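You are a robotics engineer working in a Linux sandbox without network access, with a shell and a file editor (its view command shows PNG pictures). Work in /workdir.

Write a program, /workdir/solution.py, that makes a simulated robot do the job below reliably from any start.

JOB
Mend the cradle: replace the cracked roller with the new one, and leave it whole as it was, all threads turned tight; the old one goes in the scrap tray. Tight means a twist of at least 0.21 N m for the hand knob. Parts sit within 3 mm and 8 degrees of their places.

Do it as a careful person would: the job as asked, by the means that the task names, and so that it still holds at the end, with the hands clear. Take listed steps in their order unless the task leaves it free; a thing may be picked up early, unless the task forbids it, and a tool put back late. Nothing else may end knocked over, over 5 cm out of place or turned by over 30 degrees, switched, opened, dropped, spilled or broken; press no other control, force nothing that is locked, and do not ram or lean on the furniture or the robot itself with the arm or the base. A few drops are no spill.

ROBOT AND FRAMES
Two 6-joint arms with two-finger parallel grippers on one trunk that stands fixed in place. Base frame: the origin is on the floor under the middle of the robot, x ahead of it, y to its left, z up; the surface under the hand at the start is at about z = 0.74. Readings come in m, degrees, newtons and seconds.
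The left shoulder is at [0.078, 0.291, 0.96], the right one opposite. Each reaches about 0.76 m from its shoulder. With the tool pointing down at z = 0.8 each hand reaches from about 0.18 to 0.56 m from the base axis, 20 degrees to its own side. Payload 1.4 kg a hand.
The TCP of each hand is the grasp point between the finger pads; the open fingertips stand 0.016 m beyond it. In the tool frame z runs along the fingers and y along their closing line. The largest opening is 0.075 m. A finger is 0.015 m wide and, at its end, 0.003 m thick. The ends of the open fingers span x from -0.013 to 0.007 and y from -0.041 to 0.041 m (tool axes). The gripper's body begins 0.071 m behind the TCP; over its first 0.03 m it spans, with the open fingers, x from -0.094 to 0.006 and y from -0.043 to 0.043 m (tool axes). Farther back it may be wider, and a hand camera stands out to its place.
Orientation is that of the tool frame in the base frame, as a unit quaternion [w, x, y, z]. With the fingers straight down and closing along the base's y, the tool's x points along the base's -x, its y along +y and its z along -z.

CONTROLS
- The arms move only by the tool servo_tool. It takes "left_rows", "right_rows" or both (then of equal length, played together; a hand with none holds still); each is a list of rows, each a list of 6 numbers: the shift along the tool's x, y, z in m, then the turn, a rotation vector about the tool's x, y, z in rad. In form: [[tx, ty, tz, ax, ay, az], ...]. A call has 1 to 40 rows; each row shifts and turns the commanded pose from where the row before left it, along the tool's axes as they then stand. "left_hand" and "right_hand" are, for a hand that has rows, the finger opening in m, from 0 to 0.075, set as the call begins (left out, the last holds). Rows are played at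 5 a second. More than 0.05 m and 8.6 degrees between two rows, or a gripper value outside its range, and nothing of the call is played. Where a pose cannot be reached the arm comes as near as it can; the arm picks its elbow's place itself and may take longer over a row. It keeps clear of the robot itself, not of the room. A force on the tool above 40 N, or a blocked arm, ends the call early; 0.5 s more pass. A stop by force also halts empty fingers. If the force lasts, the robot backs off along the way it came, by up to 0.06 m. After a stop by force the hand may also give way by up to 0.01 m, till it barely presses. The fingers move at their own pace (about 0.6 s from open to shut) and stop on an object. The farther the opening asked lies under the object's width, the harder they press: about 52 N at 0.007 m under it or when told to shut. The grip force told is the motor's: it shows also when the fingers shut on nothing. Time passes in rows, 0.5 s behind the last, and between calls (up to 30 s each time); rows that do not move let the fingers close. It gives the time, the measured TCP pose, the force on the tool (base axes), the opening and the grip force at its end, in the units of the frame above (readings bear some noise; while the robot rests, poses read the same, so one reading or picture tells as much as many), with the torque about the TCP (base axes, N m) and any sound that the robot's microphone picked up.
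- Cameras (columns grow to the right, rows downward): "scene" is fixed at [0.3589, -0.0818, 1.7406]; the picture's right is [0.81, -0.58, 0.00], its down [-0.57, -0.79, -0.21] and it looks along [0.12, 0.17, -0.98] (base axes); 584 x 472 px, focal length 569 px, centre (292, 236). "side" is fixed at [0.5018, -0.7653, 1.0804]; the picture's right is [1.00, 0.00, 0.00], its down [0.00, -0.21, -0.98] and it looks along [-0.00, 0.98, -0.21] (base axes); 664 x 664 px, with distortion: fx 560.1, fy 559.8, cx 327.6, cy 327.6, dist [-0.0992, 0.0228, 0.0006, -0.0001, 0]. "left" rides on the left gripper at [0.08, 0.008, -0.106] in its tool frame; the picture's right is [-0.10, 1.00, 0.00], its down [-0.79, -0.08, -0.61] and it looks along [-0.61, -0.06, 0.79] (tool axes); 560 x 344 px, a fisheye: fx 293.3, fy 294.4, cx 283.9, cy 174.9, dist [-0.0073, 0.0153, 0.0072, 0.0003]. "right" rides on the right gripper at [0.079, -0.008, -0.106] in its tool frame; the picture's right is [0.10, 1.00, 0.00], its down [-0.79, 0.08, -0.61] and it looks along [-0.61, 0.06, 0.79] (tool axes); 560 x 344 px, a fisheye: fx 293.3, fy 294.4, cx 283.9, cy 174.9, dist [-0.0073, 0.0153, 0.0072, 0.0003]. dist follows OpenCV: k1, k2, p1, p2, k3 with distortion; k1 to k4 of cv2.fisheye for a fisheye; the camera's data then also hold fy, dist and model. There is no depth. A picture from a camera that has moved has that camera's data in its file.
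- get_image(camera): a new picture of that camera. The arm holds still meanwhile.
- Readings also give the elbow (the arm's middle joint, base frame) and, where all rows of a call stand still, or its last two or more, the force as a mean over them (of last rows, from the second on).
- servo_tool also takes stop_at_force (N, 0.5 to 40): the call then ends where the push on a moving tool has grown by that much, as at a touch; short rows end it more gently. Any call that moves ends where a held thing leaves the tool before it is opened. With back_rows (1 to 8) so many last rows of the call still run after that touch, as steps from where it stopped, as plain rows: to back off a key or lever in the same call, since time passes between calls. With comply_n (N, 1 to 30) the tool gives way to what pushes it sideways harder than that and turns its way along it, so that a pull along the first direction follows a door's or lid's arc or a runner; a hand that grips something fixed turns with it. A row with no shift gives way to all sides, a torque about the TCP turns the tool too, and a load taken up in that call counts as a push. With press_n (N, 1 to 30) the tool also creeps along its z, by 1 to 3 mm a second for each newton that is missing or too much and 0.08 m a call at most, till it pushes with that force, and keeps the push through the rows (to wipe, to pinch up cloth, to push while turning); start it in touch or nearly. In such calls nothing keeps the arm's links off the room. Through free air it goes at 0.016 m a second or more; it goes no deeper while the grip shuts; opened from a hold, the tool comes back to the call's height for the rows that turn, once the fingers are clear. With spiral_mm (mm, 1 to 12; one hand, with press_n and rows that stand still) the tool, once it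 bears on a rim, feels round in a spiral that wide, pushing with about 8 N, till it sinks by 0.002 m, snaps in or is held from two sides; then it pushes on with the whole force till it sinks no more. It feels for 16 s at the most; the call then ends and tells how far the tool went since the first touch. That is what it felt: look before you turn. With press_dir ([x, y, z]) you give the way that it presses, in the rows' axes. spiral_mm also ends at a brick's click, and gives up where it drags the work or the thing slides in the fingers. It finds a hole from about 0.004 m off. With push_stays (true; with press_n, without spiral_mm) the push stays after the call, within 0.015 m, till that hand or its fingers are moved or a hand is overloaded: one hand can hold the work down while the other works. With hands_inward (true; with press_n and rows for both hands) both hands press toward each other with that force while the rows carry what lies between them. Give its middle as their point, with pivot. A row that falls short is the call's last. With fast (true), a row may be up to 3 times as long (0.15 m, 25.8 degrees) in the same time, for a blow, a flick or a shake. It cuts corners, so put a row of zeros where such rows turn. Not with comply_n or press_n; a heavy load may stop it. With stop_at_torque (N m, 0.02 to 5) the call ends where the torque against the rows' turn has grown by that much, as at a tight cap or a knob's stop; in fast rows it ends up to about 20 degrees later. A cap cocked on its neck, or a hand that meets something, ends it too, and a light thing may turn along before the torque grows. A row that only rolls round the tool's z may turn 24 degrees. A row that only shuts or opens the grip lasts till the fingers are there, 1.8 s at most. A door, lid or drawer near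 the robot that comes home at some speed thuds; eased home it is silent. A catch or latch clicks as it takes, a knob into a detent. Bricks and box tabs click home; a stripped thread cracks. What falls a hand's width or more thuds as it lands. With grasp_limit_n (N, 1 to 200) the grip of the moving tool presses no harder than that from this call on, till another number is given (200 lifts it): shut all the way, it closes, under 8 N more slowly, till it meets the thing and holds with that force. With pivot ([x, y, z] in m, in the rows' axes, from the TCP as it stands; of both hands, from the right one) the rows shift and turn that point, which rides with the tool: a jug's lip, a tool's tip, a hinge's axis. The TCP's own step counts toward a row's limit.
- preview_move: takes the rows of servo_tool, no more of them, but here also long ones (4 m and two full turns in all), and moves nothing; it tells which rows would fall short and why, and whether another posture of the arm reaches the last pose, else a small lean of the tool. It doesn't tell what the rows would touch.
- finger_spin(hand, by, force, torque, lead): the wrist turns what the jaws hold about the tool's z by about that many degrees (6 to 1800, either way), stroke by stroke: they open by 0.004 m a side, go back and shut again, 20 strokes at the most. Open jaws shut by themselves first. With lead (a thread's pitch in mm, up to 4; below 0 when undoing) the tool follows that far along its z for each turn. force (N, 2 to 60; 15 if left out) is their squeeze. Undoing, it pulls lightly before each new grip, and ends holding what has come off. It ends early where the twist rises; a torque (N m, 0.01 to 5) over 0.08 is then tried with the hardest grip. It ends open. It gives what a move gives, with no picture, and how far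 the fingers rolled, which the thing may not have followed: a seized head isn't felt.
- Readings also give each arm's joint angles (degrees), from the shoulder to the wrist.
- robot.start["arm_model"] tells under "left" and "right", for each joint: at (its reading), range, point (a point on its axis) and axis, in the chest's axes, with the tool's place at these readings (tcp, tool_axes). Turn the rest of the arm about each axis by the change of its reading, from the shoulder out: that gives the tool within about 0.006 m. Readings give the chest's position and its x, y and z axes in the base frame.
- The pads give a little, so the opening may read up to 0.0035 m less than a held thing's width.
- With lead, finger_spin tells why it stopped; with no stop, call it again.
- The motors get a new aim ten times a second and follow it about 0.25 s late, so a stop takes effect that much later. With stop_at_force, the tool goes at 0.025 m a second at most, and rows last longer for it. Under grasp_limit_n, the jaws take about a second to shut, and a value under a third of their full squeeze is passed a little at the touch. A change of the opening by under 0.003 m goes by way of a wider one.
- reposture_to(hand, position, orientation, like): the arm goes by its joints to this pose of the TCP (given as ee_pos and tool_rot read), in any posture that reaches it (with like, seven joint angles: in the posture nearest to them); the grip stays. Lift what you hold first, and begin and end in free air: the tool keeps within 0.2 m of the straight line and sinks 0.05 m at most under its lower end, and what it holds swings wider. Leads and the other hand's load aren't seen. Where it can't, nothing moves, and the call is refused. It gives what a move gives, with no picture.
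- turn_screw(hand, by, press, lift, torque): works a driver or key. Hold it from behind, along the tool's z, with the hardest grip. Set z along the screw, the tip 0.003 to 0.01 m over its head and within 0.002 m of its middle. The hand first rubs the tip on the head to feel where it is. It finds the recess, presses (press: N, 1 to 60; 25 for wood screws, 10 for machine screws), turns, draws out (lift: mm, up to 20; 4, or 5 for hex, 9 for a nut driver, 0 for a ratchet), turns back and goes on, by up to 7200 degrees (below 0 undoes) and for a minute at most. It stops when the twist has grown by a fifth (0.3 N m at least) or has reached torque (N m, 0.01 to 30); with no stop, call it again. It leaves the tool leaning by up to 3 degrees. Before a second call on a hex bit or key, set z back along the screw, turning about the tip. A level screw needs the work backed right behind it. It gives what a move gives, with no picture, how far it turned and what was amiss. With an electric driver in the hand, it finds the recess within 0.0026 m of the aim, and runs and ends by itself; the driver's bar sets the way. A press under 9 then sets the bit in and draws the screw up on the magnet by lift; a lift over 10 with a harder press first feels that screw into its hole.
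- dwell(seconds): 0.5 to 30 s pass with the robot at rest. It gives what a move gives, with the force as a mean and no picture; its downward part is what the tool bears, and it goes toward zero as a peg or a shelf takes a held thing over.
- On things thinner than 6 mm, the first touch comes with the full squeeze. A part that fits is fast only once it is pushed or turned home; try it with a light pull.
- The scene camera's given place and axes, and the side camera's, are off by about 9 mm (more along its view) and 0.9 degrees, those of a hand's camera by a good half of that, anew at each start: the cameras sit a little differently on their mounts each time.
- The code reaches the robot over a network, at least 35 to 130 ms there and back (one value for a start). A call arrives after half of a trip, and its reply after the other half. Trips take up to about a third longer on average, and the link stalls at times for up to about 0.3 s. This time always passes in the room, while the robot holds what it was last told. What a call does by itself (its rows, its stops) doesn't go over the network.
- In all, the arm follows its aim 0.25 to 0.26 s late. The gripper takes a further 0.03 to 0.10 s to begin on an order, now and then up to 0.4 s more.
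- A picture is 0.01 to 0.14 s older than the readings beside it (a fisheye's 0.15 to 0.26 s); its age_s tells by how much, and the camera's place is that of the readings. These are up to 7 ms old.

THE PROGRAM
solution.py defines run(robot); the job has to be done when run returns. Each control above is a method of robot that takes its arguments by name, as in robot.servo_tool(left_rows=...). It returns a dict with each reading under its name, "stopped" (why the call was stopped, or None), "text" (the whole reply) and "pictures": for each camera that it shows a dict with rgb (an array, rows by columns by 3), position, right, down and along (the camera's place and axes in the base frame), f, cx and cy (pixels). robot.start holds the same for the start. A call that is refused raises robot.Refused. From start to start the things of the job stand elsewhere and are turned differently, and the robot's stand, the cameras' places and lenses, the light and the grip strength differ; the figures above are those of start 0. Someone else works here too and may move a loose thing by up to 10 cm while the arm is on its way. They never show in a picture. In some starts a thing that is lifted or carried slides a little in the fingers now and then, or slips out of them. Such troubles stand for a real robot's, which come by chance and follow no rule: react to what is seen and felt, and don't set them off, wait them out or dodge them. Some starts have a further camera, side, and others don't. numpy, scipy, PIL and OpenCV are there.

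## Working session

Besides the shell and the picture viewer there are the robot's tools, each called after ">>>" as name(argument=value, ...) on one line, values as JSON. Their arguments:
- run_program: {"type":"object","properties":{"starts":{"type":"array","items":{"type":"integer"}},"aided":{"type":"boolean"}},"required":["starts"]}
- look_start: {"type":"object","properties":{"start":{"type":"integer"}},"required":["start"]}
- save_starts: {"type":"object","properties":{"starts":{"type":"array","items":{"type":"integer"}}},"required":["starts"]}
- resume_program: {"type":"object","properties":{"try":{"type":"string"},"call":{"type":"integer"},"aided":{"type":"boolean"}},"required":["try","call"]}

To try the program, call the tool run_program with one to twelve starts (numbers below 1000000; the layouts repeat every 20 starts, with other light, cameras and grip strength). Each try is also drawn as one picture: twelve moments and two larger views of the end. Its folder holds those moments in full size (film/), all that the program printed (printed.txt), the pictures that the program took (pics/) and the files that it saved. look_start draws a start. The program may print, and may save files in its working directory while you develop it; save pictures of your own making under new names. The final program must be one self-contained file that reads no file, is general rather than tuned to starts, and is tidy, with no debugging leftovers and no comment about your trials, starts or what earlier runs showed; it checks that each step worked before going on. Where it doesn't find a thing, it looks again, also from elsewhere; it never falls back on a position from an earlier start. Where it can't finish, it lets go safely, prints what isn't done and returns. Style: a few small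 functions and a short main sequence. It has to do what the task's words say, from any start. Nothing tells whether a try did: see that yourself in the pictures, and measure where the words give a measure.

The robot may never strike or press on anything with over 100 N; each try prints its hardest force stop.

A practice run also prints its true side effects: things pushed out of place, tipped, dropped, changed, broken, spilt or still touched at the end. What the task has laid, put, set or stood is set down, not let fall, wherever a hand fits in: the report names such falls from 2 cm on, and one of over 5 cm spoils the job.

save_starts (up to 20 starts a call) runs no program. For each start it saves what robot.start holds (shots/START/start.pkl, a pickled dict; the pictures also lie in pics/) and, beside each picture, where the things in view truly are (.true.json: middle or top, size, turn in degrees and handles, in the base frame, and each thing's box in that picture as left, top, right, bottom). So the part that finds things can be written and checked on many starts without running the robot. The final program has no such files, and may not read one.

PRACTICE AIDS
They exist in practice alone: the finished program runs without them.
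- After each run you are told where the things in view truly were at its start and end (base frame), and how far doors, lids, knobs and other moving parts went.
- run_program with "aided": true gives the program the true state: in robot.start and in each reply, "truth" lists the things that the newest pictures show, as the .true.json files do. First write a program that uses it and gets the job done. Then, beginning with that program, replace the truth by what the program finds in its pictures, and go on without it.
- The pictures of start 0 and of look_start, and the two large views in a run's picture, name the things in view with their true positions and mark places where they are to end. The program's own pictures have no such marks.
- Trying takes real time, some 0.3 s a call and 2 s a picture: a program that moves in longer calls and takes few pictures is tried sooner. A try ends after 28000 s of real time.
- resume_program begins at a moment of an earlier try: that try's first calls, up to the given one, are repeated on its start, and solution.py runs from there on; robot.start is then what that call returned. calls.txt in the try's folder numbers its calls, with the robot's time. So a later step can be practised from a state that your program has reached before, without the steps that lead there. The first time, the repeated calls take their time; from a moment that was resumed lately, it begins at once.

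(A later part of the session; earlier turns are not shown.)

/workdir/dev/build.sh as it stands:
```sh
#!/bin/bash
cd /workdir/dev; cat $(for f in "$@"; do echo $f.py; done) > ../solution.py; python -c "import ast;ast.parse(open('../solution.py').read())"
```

```bash
cd /workdir/dev; ls -la; cat mk.sh; wc -l *.py; cat head.py geo.py chain.py arm.py
```

```text
total 11064
drwxr-xr-x 2 agent agent    4096 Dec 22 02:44 .
drwxr-xr-x 8 agent agent    4096 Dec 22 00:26 ..
-rw-r--r-- 1 agent agent    6575 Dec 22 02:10 arm.py
-rw-r--r-- 1 agent agent    6823 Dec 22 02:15 bench.py
-rwxr-xr-x 1 agent agent     153 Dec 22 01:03 build.sh
-rw-r--r-- 1 agent agent    1971 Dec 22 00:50 bundle.py
-rw-r--r-- 1 agent agent    3283 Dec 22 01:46 chain.py
-rw-r--r-- 1 agent agent    2215 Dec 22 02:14 dry.py
-rw-r--r-- 1 agent agent    2879 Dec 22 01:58 dv.py
-rw-r--r-- 1 agent agent   46815 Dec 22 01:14 err.pkl
-rw-r--r-- 1 agent agent    1068 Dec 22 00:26 ex1.py
-rw-r--r-- 1 agent agent    2104 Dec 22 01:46 ex10.py
-rw-r--r-- 1 agent agent     874 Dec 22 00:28 ex2.py
-rw-r--r-- 1 agent agent    1083 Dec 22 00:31 ex3.py
-rw-r--r-- 1 agent agent    1191 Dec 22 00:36 ex4.py
-rw-r--r-- 1 agent agent    1801 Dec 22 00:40 ex5.py
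-rw-r--r-- 1 agent agent    1973 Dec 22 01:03 ex6.py
-rw-r--r-- 1 agent agent     818 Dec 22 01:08 ex7.py
-rw-r--r-- 1 agent agent    6040 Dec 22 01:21 ex8.py
-rw-r--r-- 1 agent agent     540 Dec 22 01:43 ex9.py
-rw-r--r-- 1 agent agent    2996 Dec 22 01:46 exl.py
-rw-r--r-- 1 agent agent    2118 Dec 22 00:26 exlib.py
-rw-r--r-- 1 agent agent    1399 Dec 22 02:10 eye.py
-rw-r--r-- 1 agent agent    1767 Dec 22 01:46 fake.py
-rw-r--r-- 1 agent agent    2299 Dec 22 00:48 fing.py
-rw-r--r-- 1 agent agent    8499 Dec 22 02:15 fitting.py
-rw-r--r-- 1 agent agent 1022401 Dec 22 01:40 fr.pkl
-rw-r--r-- 1 agent agent     383 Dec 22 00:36 fr.py
-rw-r--r-- 1 agent agent    1083 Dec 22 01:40 fr2.py
-rw-r--r-- 1 agent agent    1286 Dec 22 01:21 geo.py
-rw-r--r-- 1 agent agent     236 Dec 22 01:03 head.py
-rw-r--r-- 1 agent agent    2130 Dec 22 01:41 ik.py
-rw-r--r-- 1 agent agent    3689 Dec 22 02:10 job.py
-rw-r--r-- 1 agent agent    1469 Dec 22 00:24 kin.py
-rw-r--r-- 1 agent agent    4577 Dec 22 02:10 knobs.py
-rwxr-xr-x 1 agent agent      92 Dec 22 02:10 mk.sh
-rw-r--r-- 1 agent agent     734 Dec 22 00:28 mont.py
-rw-r--r-- 1 agent agent   10352 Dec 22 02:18 moves.py
-rw-r--r-- 1 agent agent     716 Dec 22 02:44 ov.py
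-rw-r--r-- 1 agent agent 9944808 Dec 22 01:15 parked.pkl
-rw-r--r-- 1 agent agent    1375 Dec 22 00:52 plan.py
-rw-r--r-- 1 agent agent    4747 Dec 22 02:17 plans.py
-rw-r--r-- 1 agent agent     723 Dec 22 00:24 reach.py
-rw-r--r-- 1 agent agent    1159 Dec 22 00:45 reach2.py
-rw-r--r-- 1 agent agent    3494 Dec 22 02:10 rec.py
-rw-r--r-- 1 agent agent     629 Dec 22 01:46 res.py
-rw-r--r-- 1 agent agent    5503 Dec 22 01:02 shapes.py
-rw-r--r-- 1 agent agent    2067 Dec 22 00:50 t1.py
-rw-r--r-- 1 agent agent     870 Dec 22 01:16 t10.py
-rw-r--r-- 1 agent agent    2408 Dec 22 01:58 t11.py
-rw-r--r-- 1 agent agent    1865 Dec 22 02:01 t12.py
-rw-r--r-- 1 agent agent     829 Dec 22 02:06 t13.py
-rw-r--r-- 1 agent agent     760 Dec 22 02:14 t14.py
-rw-r--r-- 1 agent agent     806 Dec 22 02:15 t15.py
-rw-r--r-- 1 agent agent    1051 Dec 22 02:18 t16.py
-rw-r--r-- 1 agent agent    2175 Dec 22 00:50 t2.py
-rw-r--r-- 1 agent agent    1629 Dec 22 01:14 t3.py
-rw-r--r-- 1 agent agent     258 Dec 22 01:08 t4.py
-rw-r--r-- 1 agent agent     552 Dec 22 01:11 t5.py
-rw-r--r-- 1 agent agent     703 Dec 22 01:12 t6.py
-rw-r--r-- 1 agent agent    1418 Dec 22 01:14 t7.py
-rw-r--r-- 1 agent agent     584 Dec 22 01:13 t8.py
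-rw-r--r-- 1 agent agent    1758 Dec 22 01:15 t9.py
-rw-r--r-- 1 agent agent    5247 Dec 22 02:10 things.py
-rw-r--r-- 1 agent agent    4585 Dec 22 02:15 top.py
-rw-r--r-- 1 agent agent    1195 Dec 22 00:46 v0.py
-rw-r--r-- 1 agent agent    1637 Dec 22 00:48 v1.py
./build.sh head geo chain arm shapes fitting things top eye bench plans moves knobs job rec
   134 arm.py
   111 bench.py
    31 bundle.py
    61 chain.py
    37 dry.py
    49 dv.py
    19 ex1.py
    26 ex10.py
    17 ex2.py
    23 ex3.py
    23 ex4.py
    37 ex5.py
    37 ex6.py
    16 ex7.py
    96 ex8.py
    15 ex9.py
    51 exl.py
    41 exlib.py
    32 eye.py
    28 fake.py
    42 fing.py
   160 fitting.py
    11 fr.py
    20 fr2.py
    48 geo.py
     9 head.py
    34 ik.py
    99 job.py
    33 kin.py
    95 knobs.py
    16 mont.py
   218 moves.py
    10 ov.py
    26 plan.py
    86 plans.py
    19 reach.py
    27 reach2.py
    66 rec.py
    13 res.py
   119 shapes.py
    31 t1.py
    15 t10.py
    33 t11.py
    20 t12.py
    10 t13.py
    11 t14.py
    10 t15.py
    16 t16.py
    28 t2.py
    22 t3.py
     4 t4.py
    10 t5.py
    13 t6.py
    22 t7.py
     9 t8.py
    30 t9.py
   104 things.py
    83 top.py
    21 v0.py
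    31 v1.py
  2558 total
from dataclasses import dataclass, field, replace
from itertools import accumulate, product

import cv2
import numpy as np
from scipy import ndimage, optimize
from scipy.spatial.transform import Rotation

UP = np.array([0.0, 0.0, 1.0])

# ------------------------------------------------------------------ poses

def pose(xyz=(0, 0, 0), turn=(0, 0, 0)):
    """4x4 pose from a place and a rotation vector."""
    T = np.eye(4)
    T[:3, :3] = cv2.Rodrigues(np.array(turn, float))[0]
    T[:3, 3] = xyz
    return T


def shift(x=0.0, y=0.0, z=0.0):
    return pose((x, y, z))


def yawed(degrees):
    return pose(turn=(0, 0, np.radians(degrees)))


def pointing(towards, tilt=0.0, lean=0.0):
    """A tool that points down, tilted about its closing line towards a heading and leant sideways (degrees)."""
    return yawed(towards) @ pose(turn=np.radians([lean, -tilt, 0])) @ np.diag([-1.0, 1, -1, 1])


def inverse(T):
    return np.linalg.inv(T)


def rotvec(T):
    return Rotation.from_matrix(T[..., :3, :3].reshape(-1, 3, 3)).as_rotvec().reshape(T.shape[:-2] + (3,))


def apply(T, points):
    return np.asarray(points) @ np.swapaxes(T[..., :3, :3], -1, -2) + (T[:3, 3] if T.ndim == 2 else T[..., None, :3, 3])


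def heading(vector):
    return np.degrees(np.arctan2(vector[..., 1], vector[..., 0]))


def unit(v):
    return v / np.maximum(np.linalg.norm(v, axis=-1, keepdims=True), 1e-12)


def upright(T, z):
    """T stood level at the height z."""
    return shift(*T[:2, 3], z) @ yawed(heading(T[:, 1]) - 90)


# ------------------------------------------------------------------ kinematics

JOINTS = [0, 1, 3, 4, 5, 6]


class Chain:
    """An arm's kinematics, for one posture or many at once."""

    def __init__(self, start, side):
        model, chest = start["arm_model"][side], np.array(start["chest position"])
        self.rest, self.limits = np.radians(model["at"])[JOINTS], np.radians(model["range"])[JOINTS].T + [[0.07], [-0.07]]
        self.limits[0, 2] = np.radians(23)     # short of the straight elbow
        self.axes, self.points = unit(np.array(model["axis"])[JOINTS]), np.array(model["point"])[JOINTS] + chest
        self.base, self.tool = np.eye(4), pose(model["tcp"] + chest, rotvec(np.array(model["tool_axes"]).T))
        self.twists = np.zeros((6, 4, 4))
        self.twists[:, :3, :3] = np.cross(np.eye(3), self.axes[:, None])
        self.twists[:, :3, 3] = np.cross(self.points, self.axes)

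    def links(self, q):
        """The motion of each link from where it is in the model's posture."""
        angle = (q - self.rest)[..., None, None]
        turns = np.eye(4) + np.sin(angle) * self.twists + (1 - np.cos(angle)) * (self.twists @ self.twists)
        return np.stack(list(accumulate(np.moveaxis(turns, -3, 0), np.matmul, initial=self.base))[1:], axis=-3)

    def forward(self, q):
        return self.links(q)[..., 5, :, :] @ self.tool

    def azimuth(self, T):
        return heading(T[..., :3, 3] - self.points[0])

    def linearise(self, T, q):
        """What the tool is short of the pose T, as a shift and a turn, and each joint's effect on the tool."""
        links = self.links(q)
        now = links[..., 5, :, :] @ self.tool
        axes, points = (np.einsum("...jab,jb->...ja", links[..., :3, :3], v) for v in (self.axes, self.points))
        rates = np.concatenate([np.cross(axes, now[..., None, :3, 3] - points - links[..., :3, 3]), axes], axis=-1)
        return np.concatenate([(T - now)[..., :3, 3], rotvec(T @ inverse(now))], axis=-1), rates

    def step(self, T, q, damping):
        """The small change of the posture q that brings the tool nearer to the pose T."""
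        miss, rates = (x * np.repeat([1, 0.2], 3) for x in self.linearise(T, q))
        return np.linalg.solve(rates @ rates.T + damping ** 2 * np.eye(6), rates @ miss)

    def solve(self, T, q=None, beyond=0.0):
        """The postures that come nearest to the tool poses T, and whether they reach them. Out of reach, the
        orientation gives way first."""
        if q is None:
            q = np.radians([0, 40, 80, 50, 90, 0] + np.multiply.outer(self.azimuth(T), np.eye(6)[0] * self.axes[0, 2]))
        low, high = self.limits + [[-beyond], [beyond]]
        weight = np.repeat([1, 0.05], 3)
        for _ in range(14):
            miss, rates = (x * weight for x in self.linearise(T, q))
            if abs(miss).max() < 1e-6:
                break
            for _ in range(2):
                step = np.linalg.solve(rates @ np.swapaxes(rates, -1, -2) + 2e-6 * np.eye(6), rates @ miss[..., None])[..., 0]
                rates = rates * ~((q <= low) & (step < 0) | (q >= high) & (step > 0))[..., None]
            q = np.clip(q + step / np.maximum(1, abs(step).max(-1, keepdims=True) / 0.5), low, high)
        return q, abs(miss).max(-1) < 2e-4


# ------------------------------------------------------------------ moving a soft arm

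BACKLASH = np.radians([0.22, 0.11, 0.06, 0.14, 0.15, 0.08])  # how far a moving joint trails its own reading
OPEN = 0.075


class Trouble(Exception):
    """A step did not go as it should."""


class Arm:
    """An arm whose joints trail their command and read a few degrees off. `told` is the arm as it reads and
    `true` the arm as its camera shows it to be; `aim` is the commanded posture and `q` the one that is read."""

    def __init__(self, robot, side):
        self.robot, self.side = robot, side
        self.told, self.true = Chain(robot.start, side), Chain(robot.start, side)
        self.read(robot.start)
        self.aim, self.offset = self.q, np.zeros(6)
        self.opening, self.mount, self.parked = OPEN, None, False

    def read(self, reply):
        w, x, y, z = reply[self.side + "_tool_rot"]
        self.reading = pose(reply[self.side + "_ee_pos"], Rotation.from_quat([x, y, z, w]).as_rotvec())
        q = np.radians(reply[self.side + "_joint angles"])[JOINTS]
        self.q = q + self.told.step(self.reading, q, damping=0.25)
        self.width, self.stopped = reply[self.side + "_gripper_width"], reply.get("stopped")
        self.torque = np.array(reply[self.side + "_wrist_torque"])

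    @property
    def lead(self):
        """How far each joint's command has to be ahead to move it; the shoulder's grows with its load."""
        reach = np.linalg.norm((apply(self.reading, [-0.04, 0, -0.13]) - self.told.points[0])[:2])
        return np.radians([0.4, 0.4 + 2.9 * reach, 1.1, 1.3, 1.05, 1.0])

    @property
    def slack(self):
        return np.clip(self.aim - self.offset - self.q, -self.lead, self.lead)

    @property
    def posture(self):
        return self.q - BACKLASH * self.slack / self.lead

    @property
    def pose(self):
        return self.true.forward(self.posture)

    def rows(self, before, after, pace):
        for count in range(1, 400):
            poses = self.told.forward(np.linspace(before, after, count + 1))
            steps = inverse(poses[:-1]) @ poses[1:]
            rows = np.c_[steps[:, :3, 3], rotvec(steps)]
            if (np.linalg.norm(rows.reshape(-1, 2, 3), axis=2) < [0.04, np.radians(pace)]).all():
                return rows.round(7).tolist()

    def play(self, aims, opening=None, pace=8.0, **options):
        """Command these postures in turn, at up to pace degrees a row."""
        rows = [row for before, aim in zip([self.aim, *aims], aims) for row in self.rows(before, aim, pace)]
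        if opening is not None:
            self.opening = options[self.side + "_hand"] = opening
        if pace > 8.5:
            options["fast"] = True
        self.aim, self.parked = aims[-1], False
        for first in range(0, len(rows), 40):
            self.read(self.robot.servo_tool(**{self.side + "_rows": rows[first:first + 40]}, **options))
            if self.stopped:
                self.aim = self.q
                if "stop_at_torque" not in options:
                    raise Trouble(f"the {self.side} arm {self.stopped}")
                return

    def follow(self, postures, **options):
        """Go through these postures with each joint's command ahead by its friction."""
        lead, slack, aims = self.lead, self.slack, [self.aim] * ("opening" in options)
        for index, (before, after) in enumerate(zip([self.posture, *postures], postures)):
            slack = np.clip(slack + 30 * (after - before), -lead, lead)
            aims += [posture + self.offset + slack * (1 + BACKLASH / lead) for posture in (before, after)[index > 0:]]
        self.play(aims, **options)

    def postures(self, poses, near=None):
        """The postures for a path of tool poses, each next to the one before."""
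        return list(accumulate(poses, lambda q, T: self.true.solve(T, q, beyond=0.03)[0],
                               initial=self.q if near is None else near))[1:]

    def line(self, T, step=0.012):
        """The postures on a straight line to the tool pose T."""
        start = self.pose
        way, turn = T[:3, 3] - start[:3, 3], rotvec(inverse(start) @ T)
        count = int(max(np.linalg.norm(way) / step, np.linalg.norm(turn) / 0.1)) + 1
        return self.postures([shift(*way * s) @ start @ pose(turn=turn * s) for s in np.arange(1, count + 1) / count])

    def dip(self, q, depth, turns=(0, 0, 0)):
        """The change of the posture q that takes the TCP straight down while joints 1, 3 and 6 turn as given."""
        rates, change = self.true.linearise(np.eye(4), q)[1][:, :3], np.zeros(6)
        change[[0, 2, 5]] = np.radians(turns)
        rest = rates[[1, 3, 4]]
        change[[1, 3, 4]] = np.linalg.solve(rest @ rest.T + 2e-4 * np.eye(3), rest @ (-depth * UP - change @ rates))
        return change

    def land(self, T, within=0.002, lever=0.02, tries=4, **options):
        """Come down to the tool pose T in free air, till points a lever away from the TCP are near enough. The
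        joints always come in the same way, so what friction then leaves over is the same each time, and is learnt."""
        via = self.line(shift(z=0.006) @ T)
        goal = self.postures([T], via[-1])[0]
        run_up = self.dip(goal, 0.006, (0.4, 0.4, 1.0))
        for _ in range(tries):
            self.follow([*via[:-1], *(goal - run_up * rest for rest in (1, 1, 0.5, 0.15, 0, 0))], **options)
            self.offset = np.clip(self.offset + 0.6 * self.true.step(T, self.posture, damping=0.02), -0.03, 0.03)
            miss = self.true.linearise(T, self.posture)[0] * [1, 1, 0.5, lever / 2, lever / 2, lever]
            say("      land", err(self.pose, T), "q3 %.0f" % np.degrees(self.q[2]))  #D
            if np.linalg.norm(miss) < within:
                return
            via, options = [], {}

    def settle(self, depth):
        """Go on down, by depth at most, till something bears the hand."""
        for _ in range(int(np.ceil(depth / 0.006))):
            before, step = self.pose[2, 3], self.dip(self.q, 0.003)
            self.play([self.aim + step, self.aim + 2 * step])
            say("      sink %.1f" % ((before - self.pose[2, 3]) * 1000))  #D
            if before - self.pose[2, 3] < 0.002:
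                return

    def rise(self, height, step=0.006):
        self.follow(self.line(shift(z=height) @ self.pose, step))

    def relax(self):
        """Stop pushing on what the hand touches."""
        self.play([self.q + self.offset + 0.5 * self.slack])

    def grip(self, opening):
        self.play([self.aim] * 2, opening)
```

```bash
cd /workdir/dev; cat shapes.py fitting.py things.py
```

```text
# ------------------------------------------------------------------ shapes
# A shape has a bounding box, tells which points it holds, and gives its outline as seen from an eye:
# points on it, with the outward direction square to the line of sight.

def rectangle(x, y):
    return np.array([[x, -y], [x, y], [-x, y], [-x, -y]])


def circle(radius, count=24):
    angle = np.arange(count) * 2 * np.pi / count
    return np.c_[np.cos(angle), np.sin(angle)] * np.reshape(radius, (-1, 1))


def along_edges(corners, spacing):
    """Evenly spread points on a polyline, and its direction at each."""
    points, tangents = [], []
    for a, b in zip(corners[:-1], corners[1:]):
        count = int(np.ceil(np.linalg.norm(b - a) / spacing))
        points.append(a + np.outer((np.arange(count) + 0.5) / count, b - a))
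        tangents.append(np.tile(unit(b - a), (count, 1)))
    return np.vstack(points), np.vstack(tangents)


def outward(points, tangents, away, eye):
    normal = unit(np.cross(tangents, points - eye))
    return normal * np.sign((normal * away).sum(1, keepdims=True))


class Prism:
    """An upright prism. Its rim runs anticlockwise, that of a hole in it clockwise."""

    def __init__(self, rims, low, high, spacing=0.003, top_only=False):
        flat = np.vstack(rims)
        self.box = np.array([[*flat.min(0), low], [*flat.max(0), high]])
        self.mask = np.zeros(np.ptp(flat, axis=0).__mul__(2000).astype(int)[::-1] + 2, np.uint8)
        cv2.fillPoly(self.mask, [np.round((rim - flat.min(0)) * 2000).astype(np.int32) for rim in rims], 1)
        edges = [along_edges(np.pad(np.vstack([rim, rim[:1]]), ((0, 0), (0, 1))), spacing) for rim in rims]
        self.points, self.tangents = (np.vstack(x) for x in zip(*edges))
        self.top_only = top_only

    def holds(self, points):
        i = np.round((points[..., :2] - self.box[0, :2]) * 2000).astype(int)
        return self.mask[i[..., 1].clip(0, self.mask.shape[0] - 1), i[..., 0].clip(0, self.mask.shape[1] - 1)] > 0

    def outline(self, eye):
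        side = np.cross(self.tangents, UP)
        facing = ((eye - self.points) * side).sum(1) > 0
        found = []
        for z, cap in ((self.box[1, 2], 1), (self.box[0, 2], -1)):
            on_rim = facing != (cap * (eye[2] - z) > 0)
            if self.top_only:
                on_rim = np.full(len(side), cap > 0)
            points = self.points[on_rim] + z * UP
            away = side[on_rim] + (0 if self.top_only else cap * UP)
            found.append((points, outward(points, self.tangents[on_rim], away, eye)))
        return tuple(np.vstack(x) for x in zip(*found))


class Spool:
    """A roller's waisted body, about the y axis."""
    half, end, waist = 0.0578, 0.0235, 0.0137
    box = np.array([[-end, -half, -end], [end, half, end]])

    def radius(self, y):
        u = (y / self.half) ** 2
        return self.waist + (self.end - self.waist) * u + u * (1 - u) * (0.0076 + 0.0026 * u)

    def slope(self, y):
        return (self.radius(y + 1e-5) - self.radius(y - 1e-5)) / 2e-5

    def holds(self, points):
        return np.hypot(points[..., 0], points[..., 2]) < self.radius(points[..., 1])

    def outline(self, eye):
        y = np.tile(np.linspace(-0.96, 0.96, 30) * self.half, 2)
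        graze = (self.radius(y) + self.slope(y) * (eye[1] - y)) / np.hypot(eye[0], eye[2])
        angle = np.arctan2(eye[2], eye[0]) + np.repeat([1, -1], 30) * np.arccos(graze.clip(-1, 1))
        flank = np.c_[self.radius(y) * np.cos(angle), y, self.radius(y) * np.sin(angle)]
        found = [(flank[abs(graze) < 1], unit(np.c_[np.cos(angle), -self.slope(y), np.sin(angle)])[abs(graze) < 1])]
        spokes = np.insert(circle(1, 40), 1, 0, axis=1)
        for cap in (-1, 1):
            rim = spokes * self.end + [0, cap * self.half, 0]
            side = spokes - [0, self.slope(cap * self.half), 0]
            on_rim = (((eye - rim) * side).sum(1) > 0) != (cap * eye[1] > self.half)
            normals = outward(rim, np.cross(spokes, [0, 1, 0]), side + [0, 2 * cap, 0], eye)
            found.append((rim[on_rim], normals[on_rim]))
        return tuple(np.vstack(x) for x in zip(*found))


class Finger:
    """The finger on the tool's +y (side 1) or -y side (-1); its pad lies in the plane y = 0."""
    EDGE = np.array([[-38.2, 0, -30], [-22.7, 0, -5], [-6.2, 0, 16], [5.5, 0, 16], [5.5, 2.75, 16],
                     [8.2, 5.96, -14.3], [9.3, 15.3, -40]]) / 1000

    def __init__(self, side):
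        self.side = side
        self.box = np.sort([[-0.09, -0.002 * side, -0.07], [0.011, 0.034 * side, 0.018]], axis=0)

    def holds(self, points):
        x, y, z = np.moveaxis(points, -1, 0)
        return (x > 0.72 * z - 0.022) & (y * self.side < np.interp(z, [-0.06, -0.014, 0.016], [0.028, 0.008, 0.005]))

    def outline(self, eye):
        points, tangents = along_edges(self.EDGE * [1, self.side, 1], 0.0025)
        return points, unit(np.cross(tangents, points - eye)) * self.side


def hides(shape, points, eye):
    """Which of the points the shape hides from the eye."""
    ray = eye - points
    ray = np.where(abs(ray) < 1e-9, 1e-9, ray)
    walls = (shape.box[:, None] - points) / ray
    enter, leave = walls.min(0).max(1).clip(0, None), walls.max(0).min(1).clip(None, 1)
    hidden = enter < leave
    steps = enter[hidden, None] + np.outer((leave - enter)[hidden], np.linspace(0.02, 0.98, 24))
    hidden[hidden] = shape.holds(points[hidden, None] + steps[..., None] * ray[hidden, None]).any(1)
    return hidden


# ------------------------------------------------------------------ pictures and outline fitting

@dataclass
class Part:
    """A shape at its place in a model. paint names the channel in which it stands out (None: it only hides
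    others); play is how far it may lie from that place (m, m, m, degrees, degrees, degrees). A part that is
    not solid hides nothing."""
    shape: object
    at: np.ndarray
    paint: str = None
    play: tuple = (0, 0, 0, 0, 0, 0)
    solid: bool = True


def placed(T, parts, **changes):
    return [replace(part, at=T @ part.at, **changes) for part in parts]


class View:
    """A picture: its lens, the camera's given pose and white-balanced channels."""

    def __init__(self, picture):
        self.pose = shift(*picture["position"])
        self.pose[:3, :3] = Rotation.from_matrix(np.c_[picture["right"], picture["down"], picture["along"]]).as_matrix()
        self.focal = np.array([picture["f"], picture.get("fy", picture["f"])])
        self.centre = np.array([picture["cx"], picture["cy"]])
        self.fisheye = np.r_[picture["dist"][::-1], 1] if picture.get("model") == "fisheye" else None
        self.rgb = cv2.GaussianBlur(picture["rgb"].astype(np.float32), (0, 0), 0.8)
        value = self.rgb.max(2)
        pale = (value >= np.percentile(value, 55)) & (np.ptp(self.rgb, axis=2) < 0.25 * value)
        self.rgb /= np.median(self.rgb[pale], axis=0) if pale.sum() > 1000 else np.percentile(value, 80)
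        r, g, b = np.moveaxis(self.rgb, -1, 0)
        self.channels = {"dark": -self.rgb.max(2), "light": self.rgb.min(2), "any": self.rgb.mean(2),
                         "green": 2 * g - r - b, "brown": 2 * r - g - b, "red": 2 * r - g - b}

    def mask(self, paint):
        """Which pixels have this paint; "any" stands for those on an edge."""
        r, g, b = np.moveaxis(self.rgb / (self.rgb.max(2, keepdims=True) + 0.05), -1, 0)
        if paint == "any":
            slopes = np.gradient(np.log(cv2.GaussianBlur(self.rgb, (0, 0), 0.8) + 0.1), axis=(0, 1))
            return np.hypot(*slopes).max(2) > 0.016
        reddish = g - b < 0.35 * (r - g)
        return {"green": g - np.maximum(r, b) > 0.15, "red": (r - g > 0.18) & reddish,
                "brown": (r - b > 0.17) & (r - g > 0.09) & ~reddish, "dark": self.rgb.max(2) < 0.5}[paint]

    def pixels(self, points):
        """Pixel of each point of the camera's frame."""
        off = np.linalg.norm(points[..., :2], axis=-1, keepdims=True) + 1e-12
        angle = np.arctan2(off, points[..., 2:]).clip(0, 1.45)
        spread = np.tan(angle) if self.fisheye is None else angle * np.polyval(self.fisheye, angle ** 2)
        return points[..., :2] / off * spread * self.focal + self.centre

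    def sample(self, image, points):
        """The image's values at a 2D array of points of the camera's frame; NaN outside the picture."""
        uv = self.pixels(points).astype(np.float32)
        return cv2.remap(image, uv, None, cv2.INTER_LINEAR, borderValue=(np.nan,) * 4)

    def edges(self, paint, points, normals, reach):
        """How many pixels outward of each outline point an edge lies, and how much it counts (0 to 1)."""
        steps = np.arange(-reach - 1.5, reach + 1.6, 0.5)
        pixel = np.linalg.norm(points, axis=1) / self.focal[0]
        profile = self.sample(self.channels[paint], points[:, None] + normals[:, None] * np.outer(pixel, steps)[..., None])
        drop = np.nan_to_num(profile[:, :-2] - profile[:, 2:])
        drop = 3 * abs(drop) if paint == "any" else drop
        best = np.argmax((drop * np.exp(-0.5 * (steps[1:-1] / reach) ** 2))[:, 1:-1], axis=1) + 1
        a, b, c = (drop[np.arange(len(points)), best + i] for i in (-1, 0, 1))
        fine = np.clip(0.5 * (a - c) / np.minimum(a - 2 * b + c, -1e-6), -1, 1)
        return steps[best + 1] + 0.5 * fine, np.clip((b - 0.015) / 0.06, 0, 1)


def visible_outline(view, part, others):
    """The outline points of a part (camera frame) that are in the picture and hidden by nothing."""
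    points, normals = part.shape.outline(inverse(part.at)[:3, 3])
    points, normals = apply(part.at, points), normals @ part.at[:3, :3].T
    uv = view.pixels(points)
    seen = (uv > 4).all(1) & (uv < np.array(view.rgb.shape[1::-1]) - 5).all(1)
    points, normals = points[seen], normals[seen]
    seen = np.ones(len(points), bool)
    for other in others:
        back = inverse(other.at)
        for side in () if not other.solid else (1,) if other is part else (1, -1):
            probe = points + side * 0.0012 * normals - 0.003 * unit(points)
            seen &= ~hides(other.shape, apply(back, probe), back[:3, 3])
    return points[seen], normals[seen]


def coarse_turn(view, parts, hiding, span):
    """The turn of the camera, up to span pixels, that best lays the parts' outlines on their colours."""
    grid = np.mgrid[-span:span + 1:3, -span:span + 1:3].reshape(2, -1).T
    score = -0.002 * np.linalg.norm(grid, axis=1)
    for part in parts:
        if part.paint not in (None, "any"):
            points, normals = visible_outline(view, part, parts + hiding)
            across = normals * np.linalg.norm(points, axis=1, keepdims=True) * 3 / view.focal[0]
            if len(points):
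                inner, outer = (cv2.remap(view.channels[part.paint], (view.pixels(points + s * across) + grid[:, None])
                                          .astype(np.float32), None, cv2.INTER_LINEAR, borderValue=np.nan) for s in (-1, 1))
                score += np.nan_to_num(inner - outer).clip(-0.25, 0.25).sum(1)
    du, dv = grid[np.argmax(score)] / view.focal
    return pose(turn=(-dv, du, 0))


def twist_rows(T, points, normals):
    """How the outline moves outward for a small shift and turn along the axes of T."""
    return np.c_[normals @ T[:3, :3], np.cross(points - T[:3, 3], normals) @ T[:3, :3]]


def as_radians(play):
    return np.r_[play[:3], np.radians(play[3:])]


@dataclass
class Fit:
    pose: np.ndarray    # of the model, in the camera's frame
    parts: list         # with their places in the model as found
    match: list         # for each part, the share of its visible outline that lies on an edge
    seen: list          # for each part, the number of visible outline points

    def share(self):
        return np.dot(self.match, self.seen) / max(sum(self.seen), 40)


def fit(view, start, parts, doubt, hiding=(), span=0, reaches=(10, 7, 5, 3, 2, 2)):
    """Lay a model's outline on the picture's edges. start is its expected pose in the camera's frame and
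    doubt how far off that may be; hiding are parts, in the camera's frame, that cover it."""
    hiding = list(hiding)
    scale = np.concatenate([as_radians(doubt)] + [as_radians(part.play) for part in parts])
    x = np.zeros(len(scale))
    if span:
        moved = inverse(start) @ coarse_turn(view, placed(start, parts), hiding, span) @ start
        x[:6] = np.r_[moved[:3, 3], rotvec(moved)] / np.where(scale[:6] > 0, scale[:6], np.inf)

    def posed():
        twists = (x * scale).reshape(-1, 2, 3)
        return start @ pose(*twists[0]), [replace(p, at=p.at @ pose(*t)) for p, t in zip(parts, twists[1:])]

    for reach in reaches:
        T, now = posed()
        in_camera = placed(T, now)
        rows, gaps, weights, match, seen = [np.zeros((0, len(x)))], [[]], [[]], [0.0] * len(parts), [0] * len(parts)
        for i, part in enumerate(in_camera):
            points, normals = visible_outline(view, part, in_camera + hiding) if part.paint else ((), ())
            if len(points):
                gap, weight = view.edges(part.paint, points, normals, reach)
                row = np.zeros((len(points), len(x)))
                row[:, :6] = twist_rows(T, points, normals)
                row[:, 6 * i + 6:6 * i + 12] = twist_rows(part.at, points, normals)
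                rows.append(row * scale * view.focal[0] / np.linalg.norm(points, axis=1, keepdims=True))
                gaps.append(gap)
                weights.append(weight)
                match[i], seen[i] = np.mean((abs(gap) < 1.3) & (weight > 0.15)), len(points)
        rows, gaps, weights = np.vstack(rows), np.concatenate(gaps), np.concatenate(weights)
        step = np.zeros(len(x))
        for width in (reach, reach / 2, reach / 3, reach / 4):
            w = weights / (1 + ((gaps - rows @ step) / width) ** 2) ** 2 / (0.5 * reach) ** 2
            step = np.linalg.solve(rows.T * w @ rows + np.eye(len(x)), rows.T * w @ gaps - x)
        x += step
    return Fit(*posed(), match, seen)


# ------------------------------------------------------------------ the things

TABLE = 0.74
AXLE, RIM, DECK, STUD = 0.0425, 0.052, 0.058, 0.071    # heights in the cradle: rollers, body, frame, studs
SLOTS, STUDS, TABS = (-0.056, 0.0, 0.056), (-0.102, 0.102), (-0.074, 0.074)
PITCH = 0.00125
SPOOL, FINGERS = Spool(), (Finger(1), Finger(-1))
PALM = Prism([rectangle(0.06, 0.045) - [0.05, 0]], -0.09, -0.056)
LOBES = Prism([circle(0.0145 + 0.0013 * np.cos(np.arange(36) * np.pi / 3), 36)], 0.0055, 0.016)
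HUB = Prism([circle(0.0075, 12)], 0, 0.0055)
PLATE = Prism([rectangle(0.114, 0.08), rectangle(0.0858, 0.0613)[::-1]], 0, 0.006)
WINDOW = Prism([rectangle(0.0858, 0.0613)[::-1]], 0, 0.006, top_only=True)
TAB = Prism([rectangle(0.018, 0.004)], 0.006, 0.03)
WALLS = Prism([rectangle(0.112, 0.0798), rectangle(0.092, 0.0605)[::-1]], 0, RIM, top_only=True)
PIN = Prism([circle(0.004, 8)], RIM, STUD)
TRAY = Prism([rectangle(0.055, 0.095)], 0.012, 0.035)
PRINT = Prism([rectangle(0.21, 0.04) + [0, 0.04]], -0.001, 0.001)
CARD = Prism([rectangle(0.24, 0.15) + [0, 0.15]], -0.15, 0)
TRUNK = Prism([rectangle(0.165, 0.425)], 0.82, 0.9)


@dataclass(eq=False)
class Thing:
    """A thing, and its pose `at` in the frame of its holder: the cradle, an arm or (None) the room."""
    name: str
    parts: list
    height: float               # of its origin, when it lies on the table
    doubt: tuple                # how far from its expected pose a hand's camera may find it
    grasps: np.ndarray = None   # tool poses in its frame, and how awkward each is
    awkward: object = 0.0
    opening: float = OPEN       # of the fingers round it, and on it
    width: tuple = None
    turns: np.ndarray = None    # the turns that leave it the same
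    at: np.ndarray = None
    holder: object = None

    @property
    def pose(self):
        return self.at if self.holder is None else self.holder.pose @ self.at

    def pass_to(self, holder):
        self.at, self.holder = self.pose if holder is None else inverse(holder.pose) @ self.pose, holder


def fingers(width, paint=None):
    return [Part(finger, shift(y=finger.side * width / 2), paint, solid=not paint) for finger in FINGERS]


def pinch(height, towards, tilt):
    """The tool pose whose pads meet at this height over the origin."""
    return shift(z=height) @ pointing(towards, tilt) @ shift(0.001, 0, -0.008)


def knob_grasps(headings, tilts):
    return np.array([pinch(0.0135, towards, tilt) for tilt in tilts for towards in headings])


def rolled(degrees):
    return pose(turn=(0, np.radians(degrees), 0))


def roller(name, paint):
    ways = np.array(list(product((0, -0.018, 0.018, -0.034, 0.034), (0, -15, 15, -30, 30, -42, 42, -54, 54),
                                 (-90, 90), (0, 15, 25, 35, 45))))
    grasps = [shift(y=y) @ rolled(roll) @ pinch(0.003 if abs(roll) > 30 else -0.002, towards, tilt)
              for y, roll, towards, tilt in ways]
    turns = [yawed(end) @ rolled(roll) for end in (0, 180) for roll in range(-90, 91, 6)]
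    return Thing(name, [Part(SPOOL, np.eye(4), paint, (0.0003, 0.001, 0, 0, 0, 0.2))], SPOOL.end,
                 (0.012, 0.012, 0.006, 6, 0, 6), np.array(grasps), (ways[:, 0] / 0.02) ** 2 + (ways[:, 1] / 40) ** 2,
                 0.043, (0.022, 0.04), np.array(turns))


def keeper_frame():
    grasps = [shift(y=y) @ pinch(0.0225, towards, tilt) for y in TABS for towards in (0, 180) for tilt in range(0, 41, 8)]
    parts = [Part(PLATE, np.eye(4), "any")] + [Part(TAB, shift(y=y)) for y in TABS]
    return Thing("keeper frame", parts, 0, (0.006, 0.006, 0.002, 0.5, 0.5, 3), np.array(grasps), 0, 0.022,
                 (0.004, 0.011), np.eye(4)[None])


def hand_knob():
    parts = [Part(LOBES, np.eye(4), "dark", (0, 0, 0, 0, 0, 20)), Part(HUB, np.eye(4), "dark")]
    return Thing("hand knob", parts, 0, (0.01, 0.01, 0.001, 0, 0, 0), knob_grasps(range(0, 360, 15), range(0, 46, 5)),
                 0, 0.05, (0.024, 0.034), np.array([yawed(angle) for angle in range(0, 360, 10)]))


def hand_hull(width):
    """Points on the edges of the hand, its camera and the wrist, in the tool's frame."""
    lines = [[(0.01, 0, -0.11), (0.098, 0, -0.118), (0.098, 0, -0.095), (0.07, 0, -0.095)]]
    for side in (1, -1):
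        inner, outer = side * width / 2, side * max(width / 2 + 0.032, 0.055)
        lines += [[(-0.065, inner, -0.056), (-0.007, inner, 0.016), (0.006, inner + side * 0.003, 0.016),
                   (0.008, inner + side * 0.006, -0.014), (0.01, inner + side * 0.032, -0.056), (0.01, outer, -0.1),
                   (0.035, side * 0.035, -0.12), (0.035, side * 0.035, -0.25)],
                  [(0.01, outer, -0.056), (-0.094, outer, -0.056), (-0.094, 0, -0.056), (-0.094, outer, -0.1),
                   (-0.06, side * 0.04, -0.25)],
                  [(0.098, side * 0.02, -0.095), (0.07, side * 0.02, -0.095)]]
    return np.vstack([p for line in lines for p in (line, along_edges(np.array(line), 0.025)[0])])


def corners(parts):
    """Points along the underside of these parts."""
    rims = [(part, np.array(list(product(*part.shape.box.T)))[[0, 2, 6, 4, 0]]) for part in parts]
    return np.vstack([apply(part.at, points) for part, rim in rims for points in (rim, along_edges(rim, 0.03)[0])])
```

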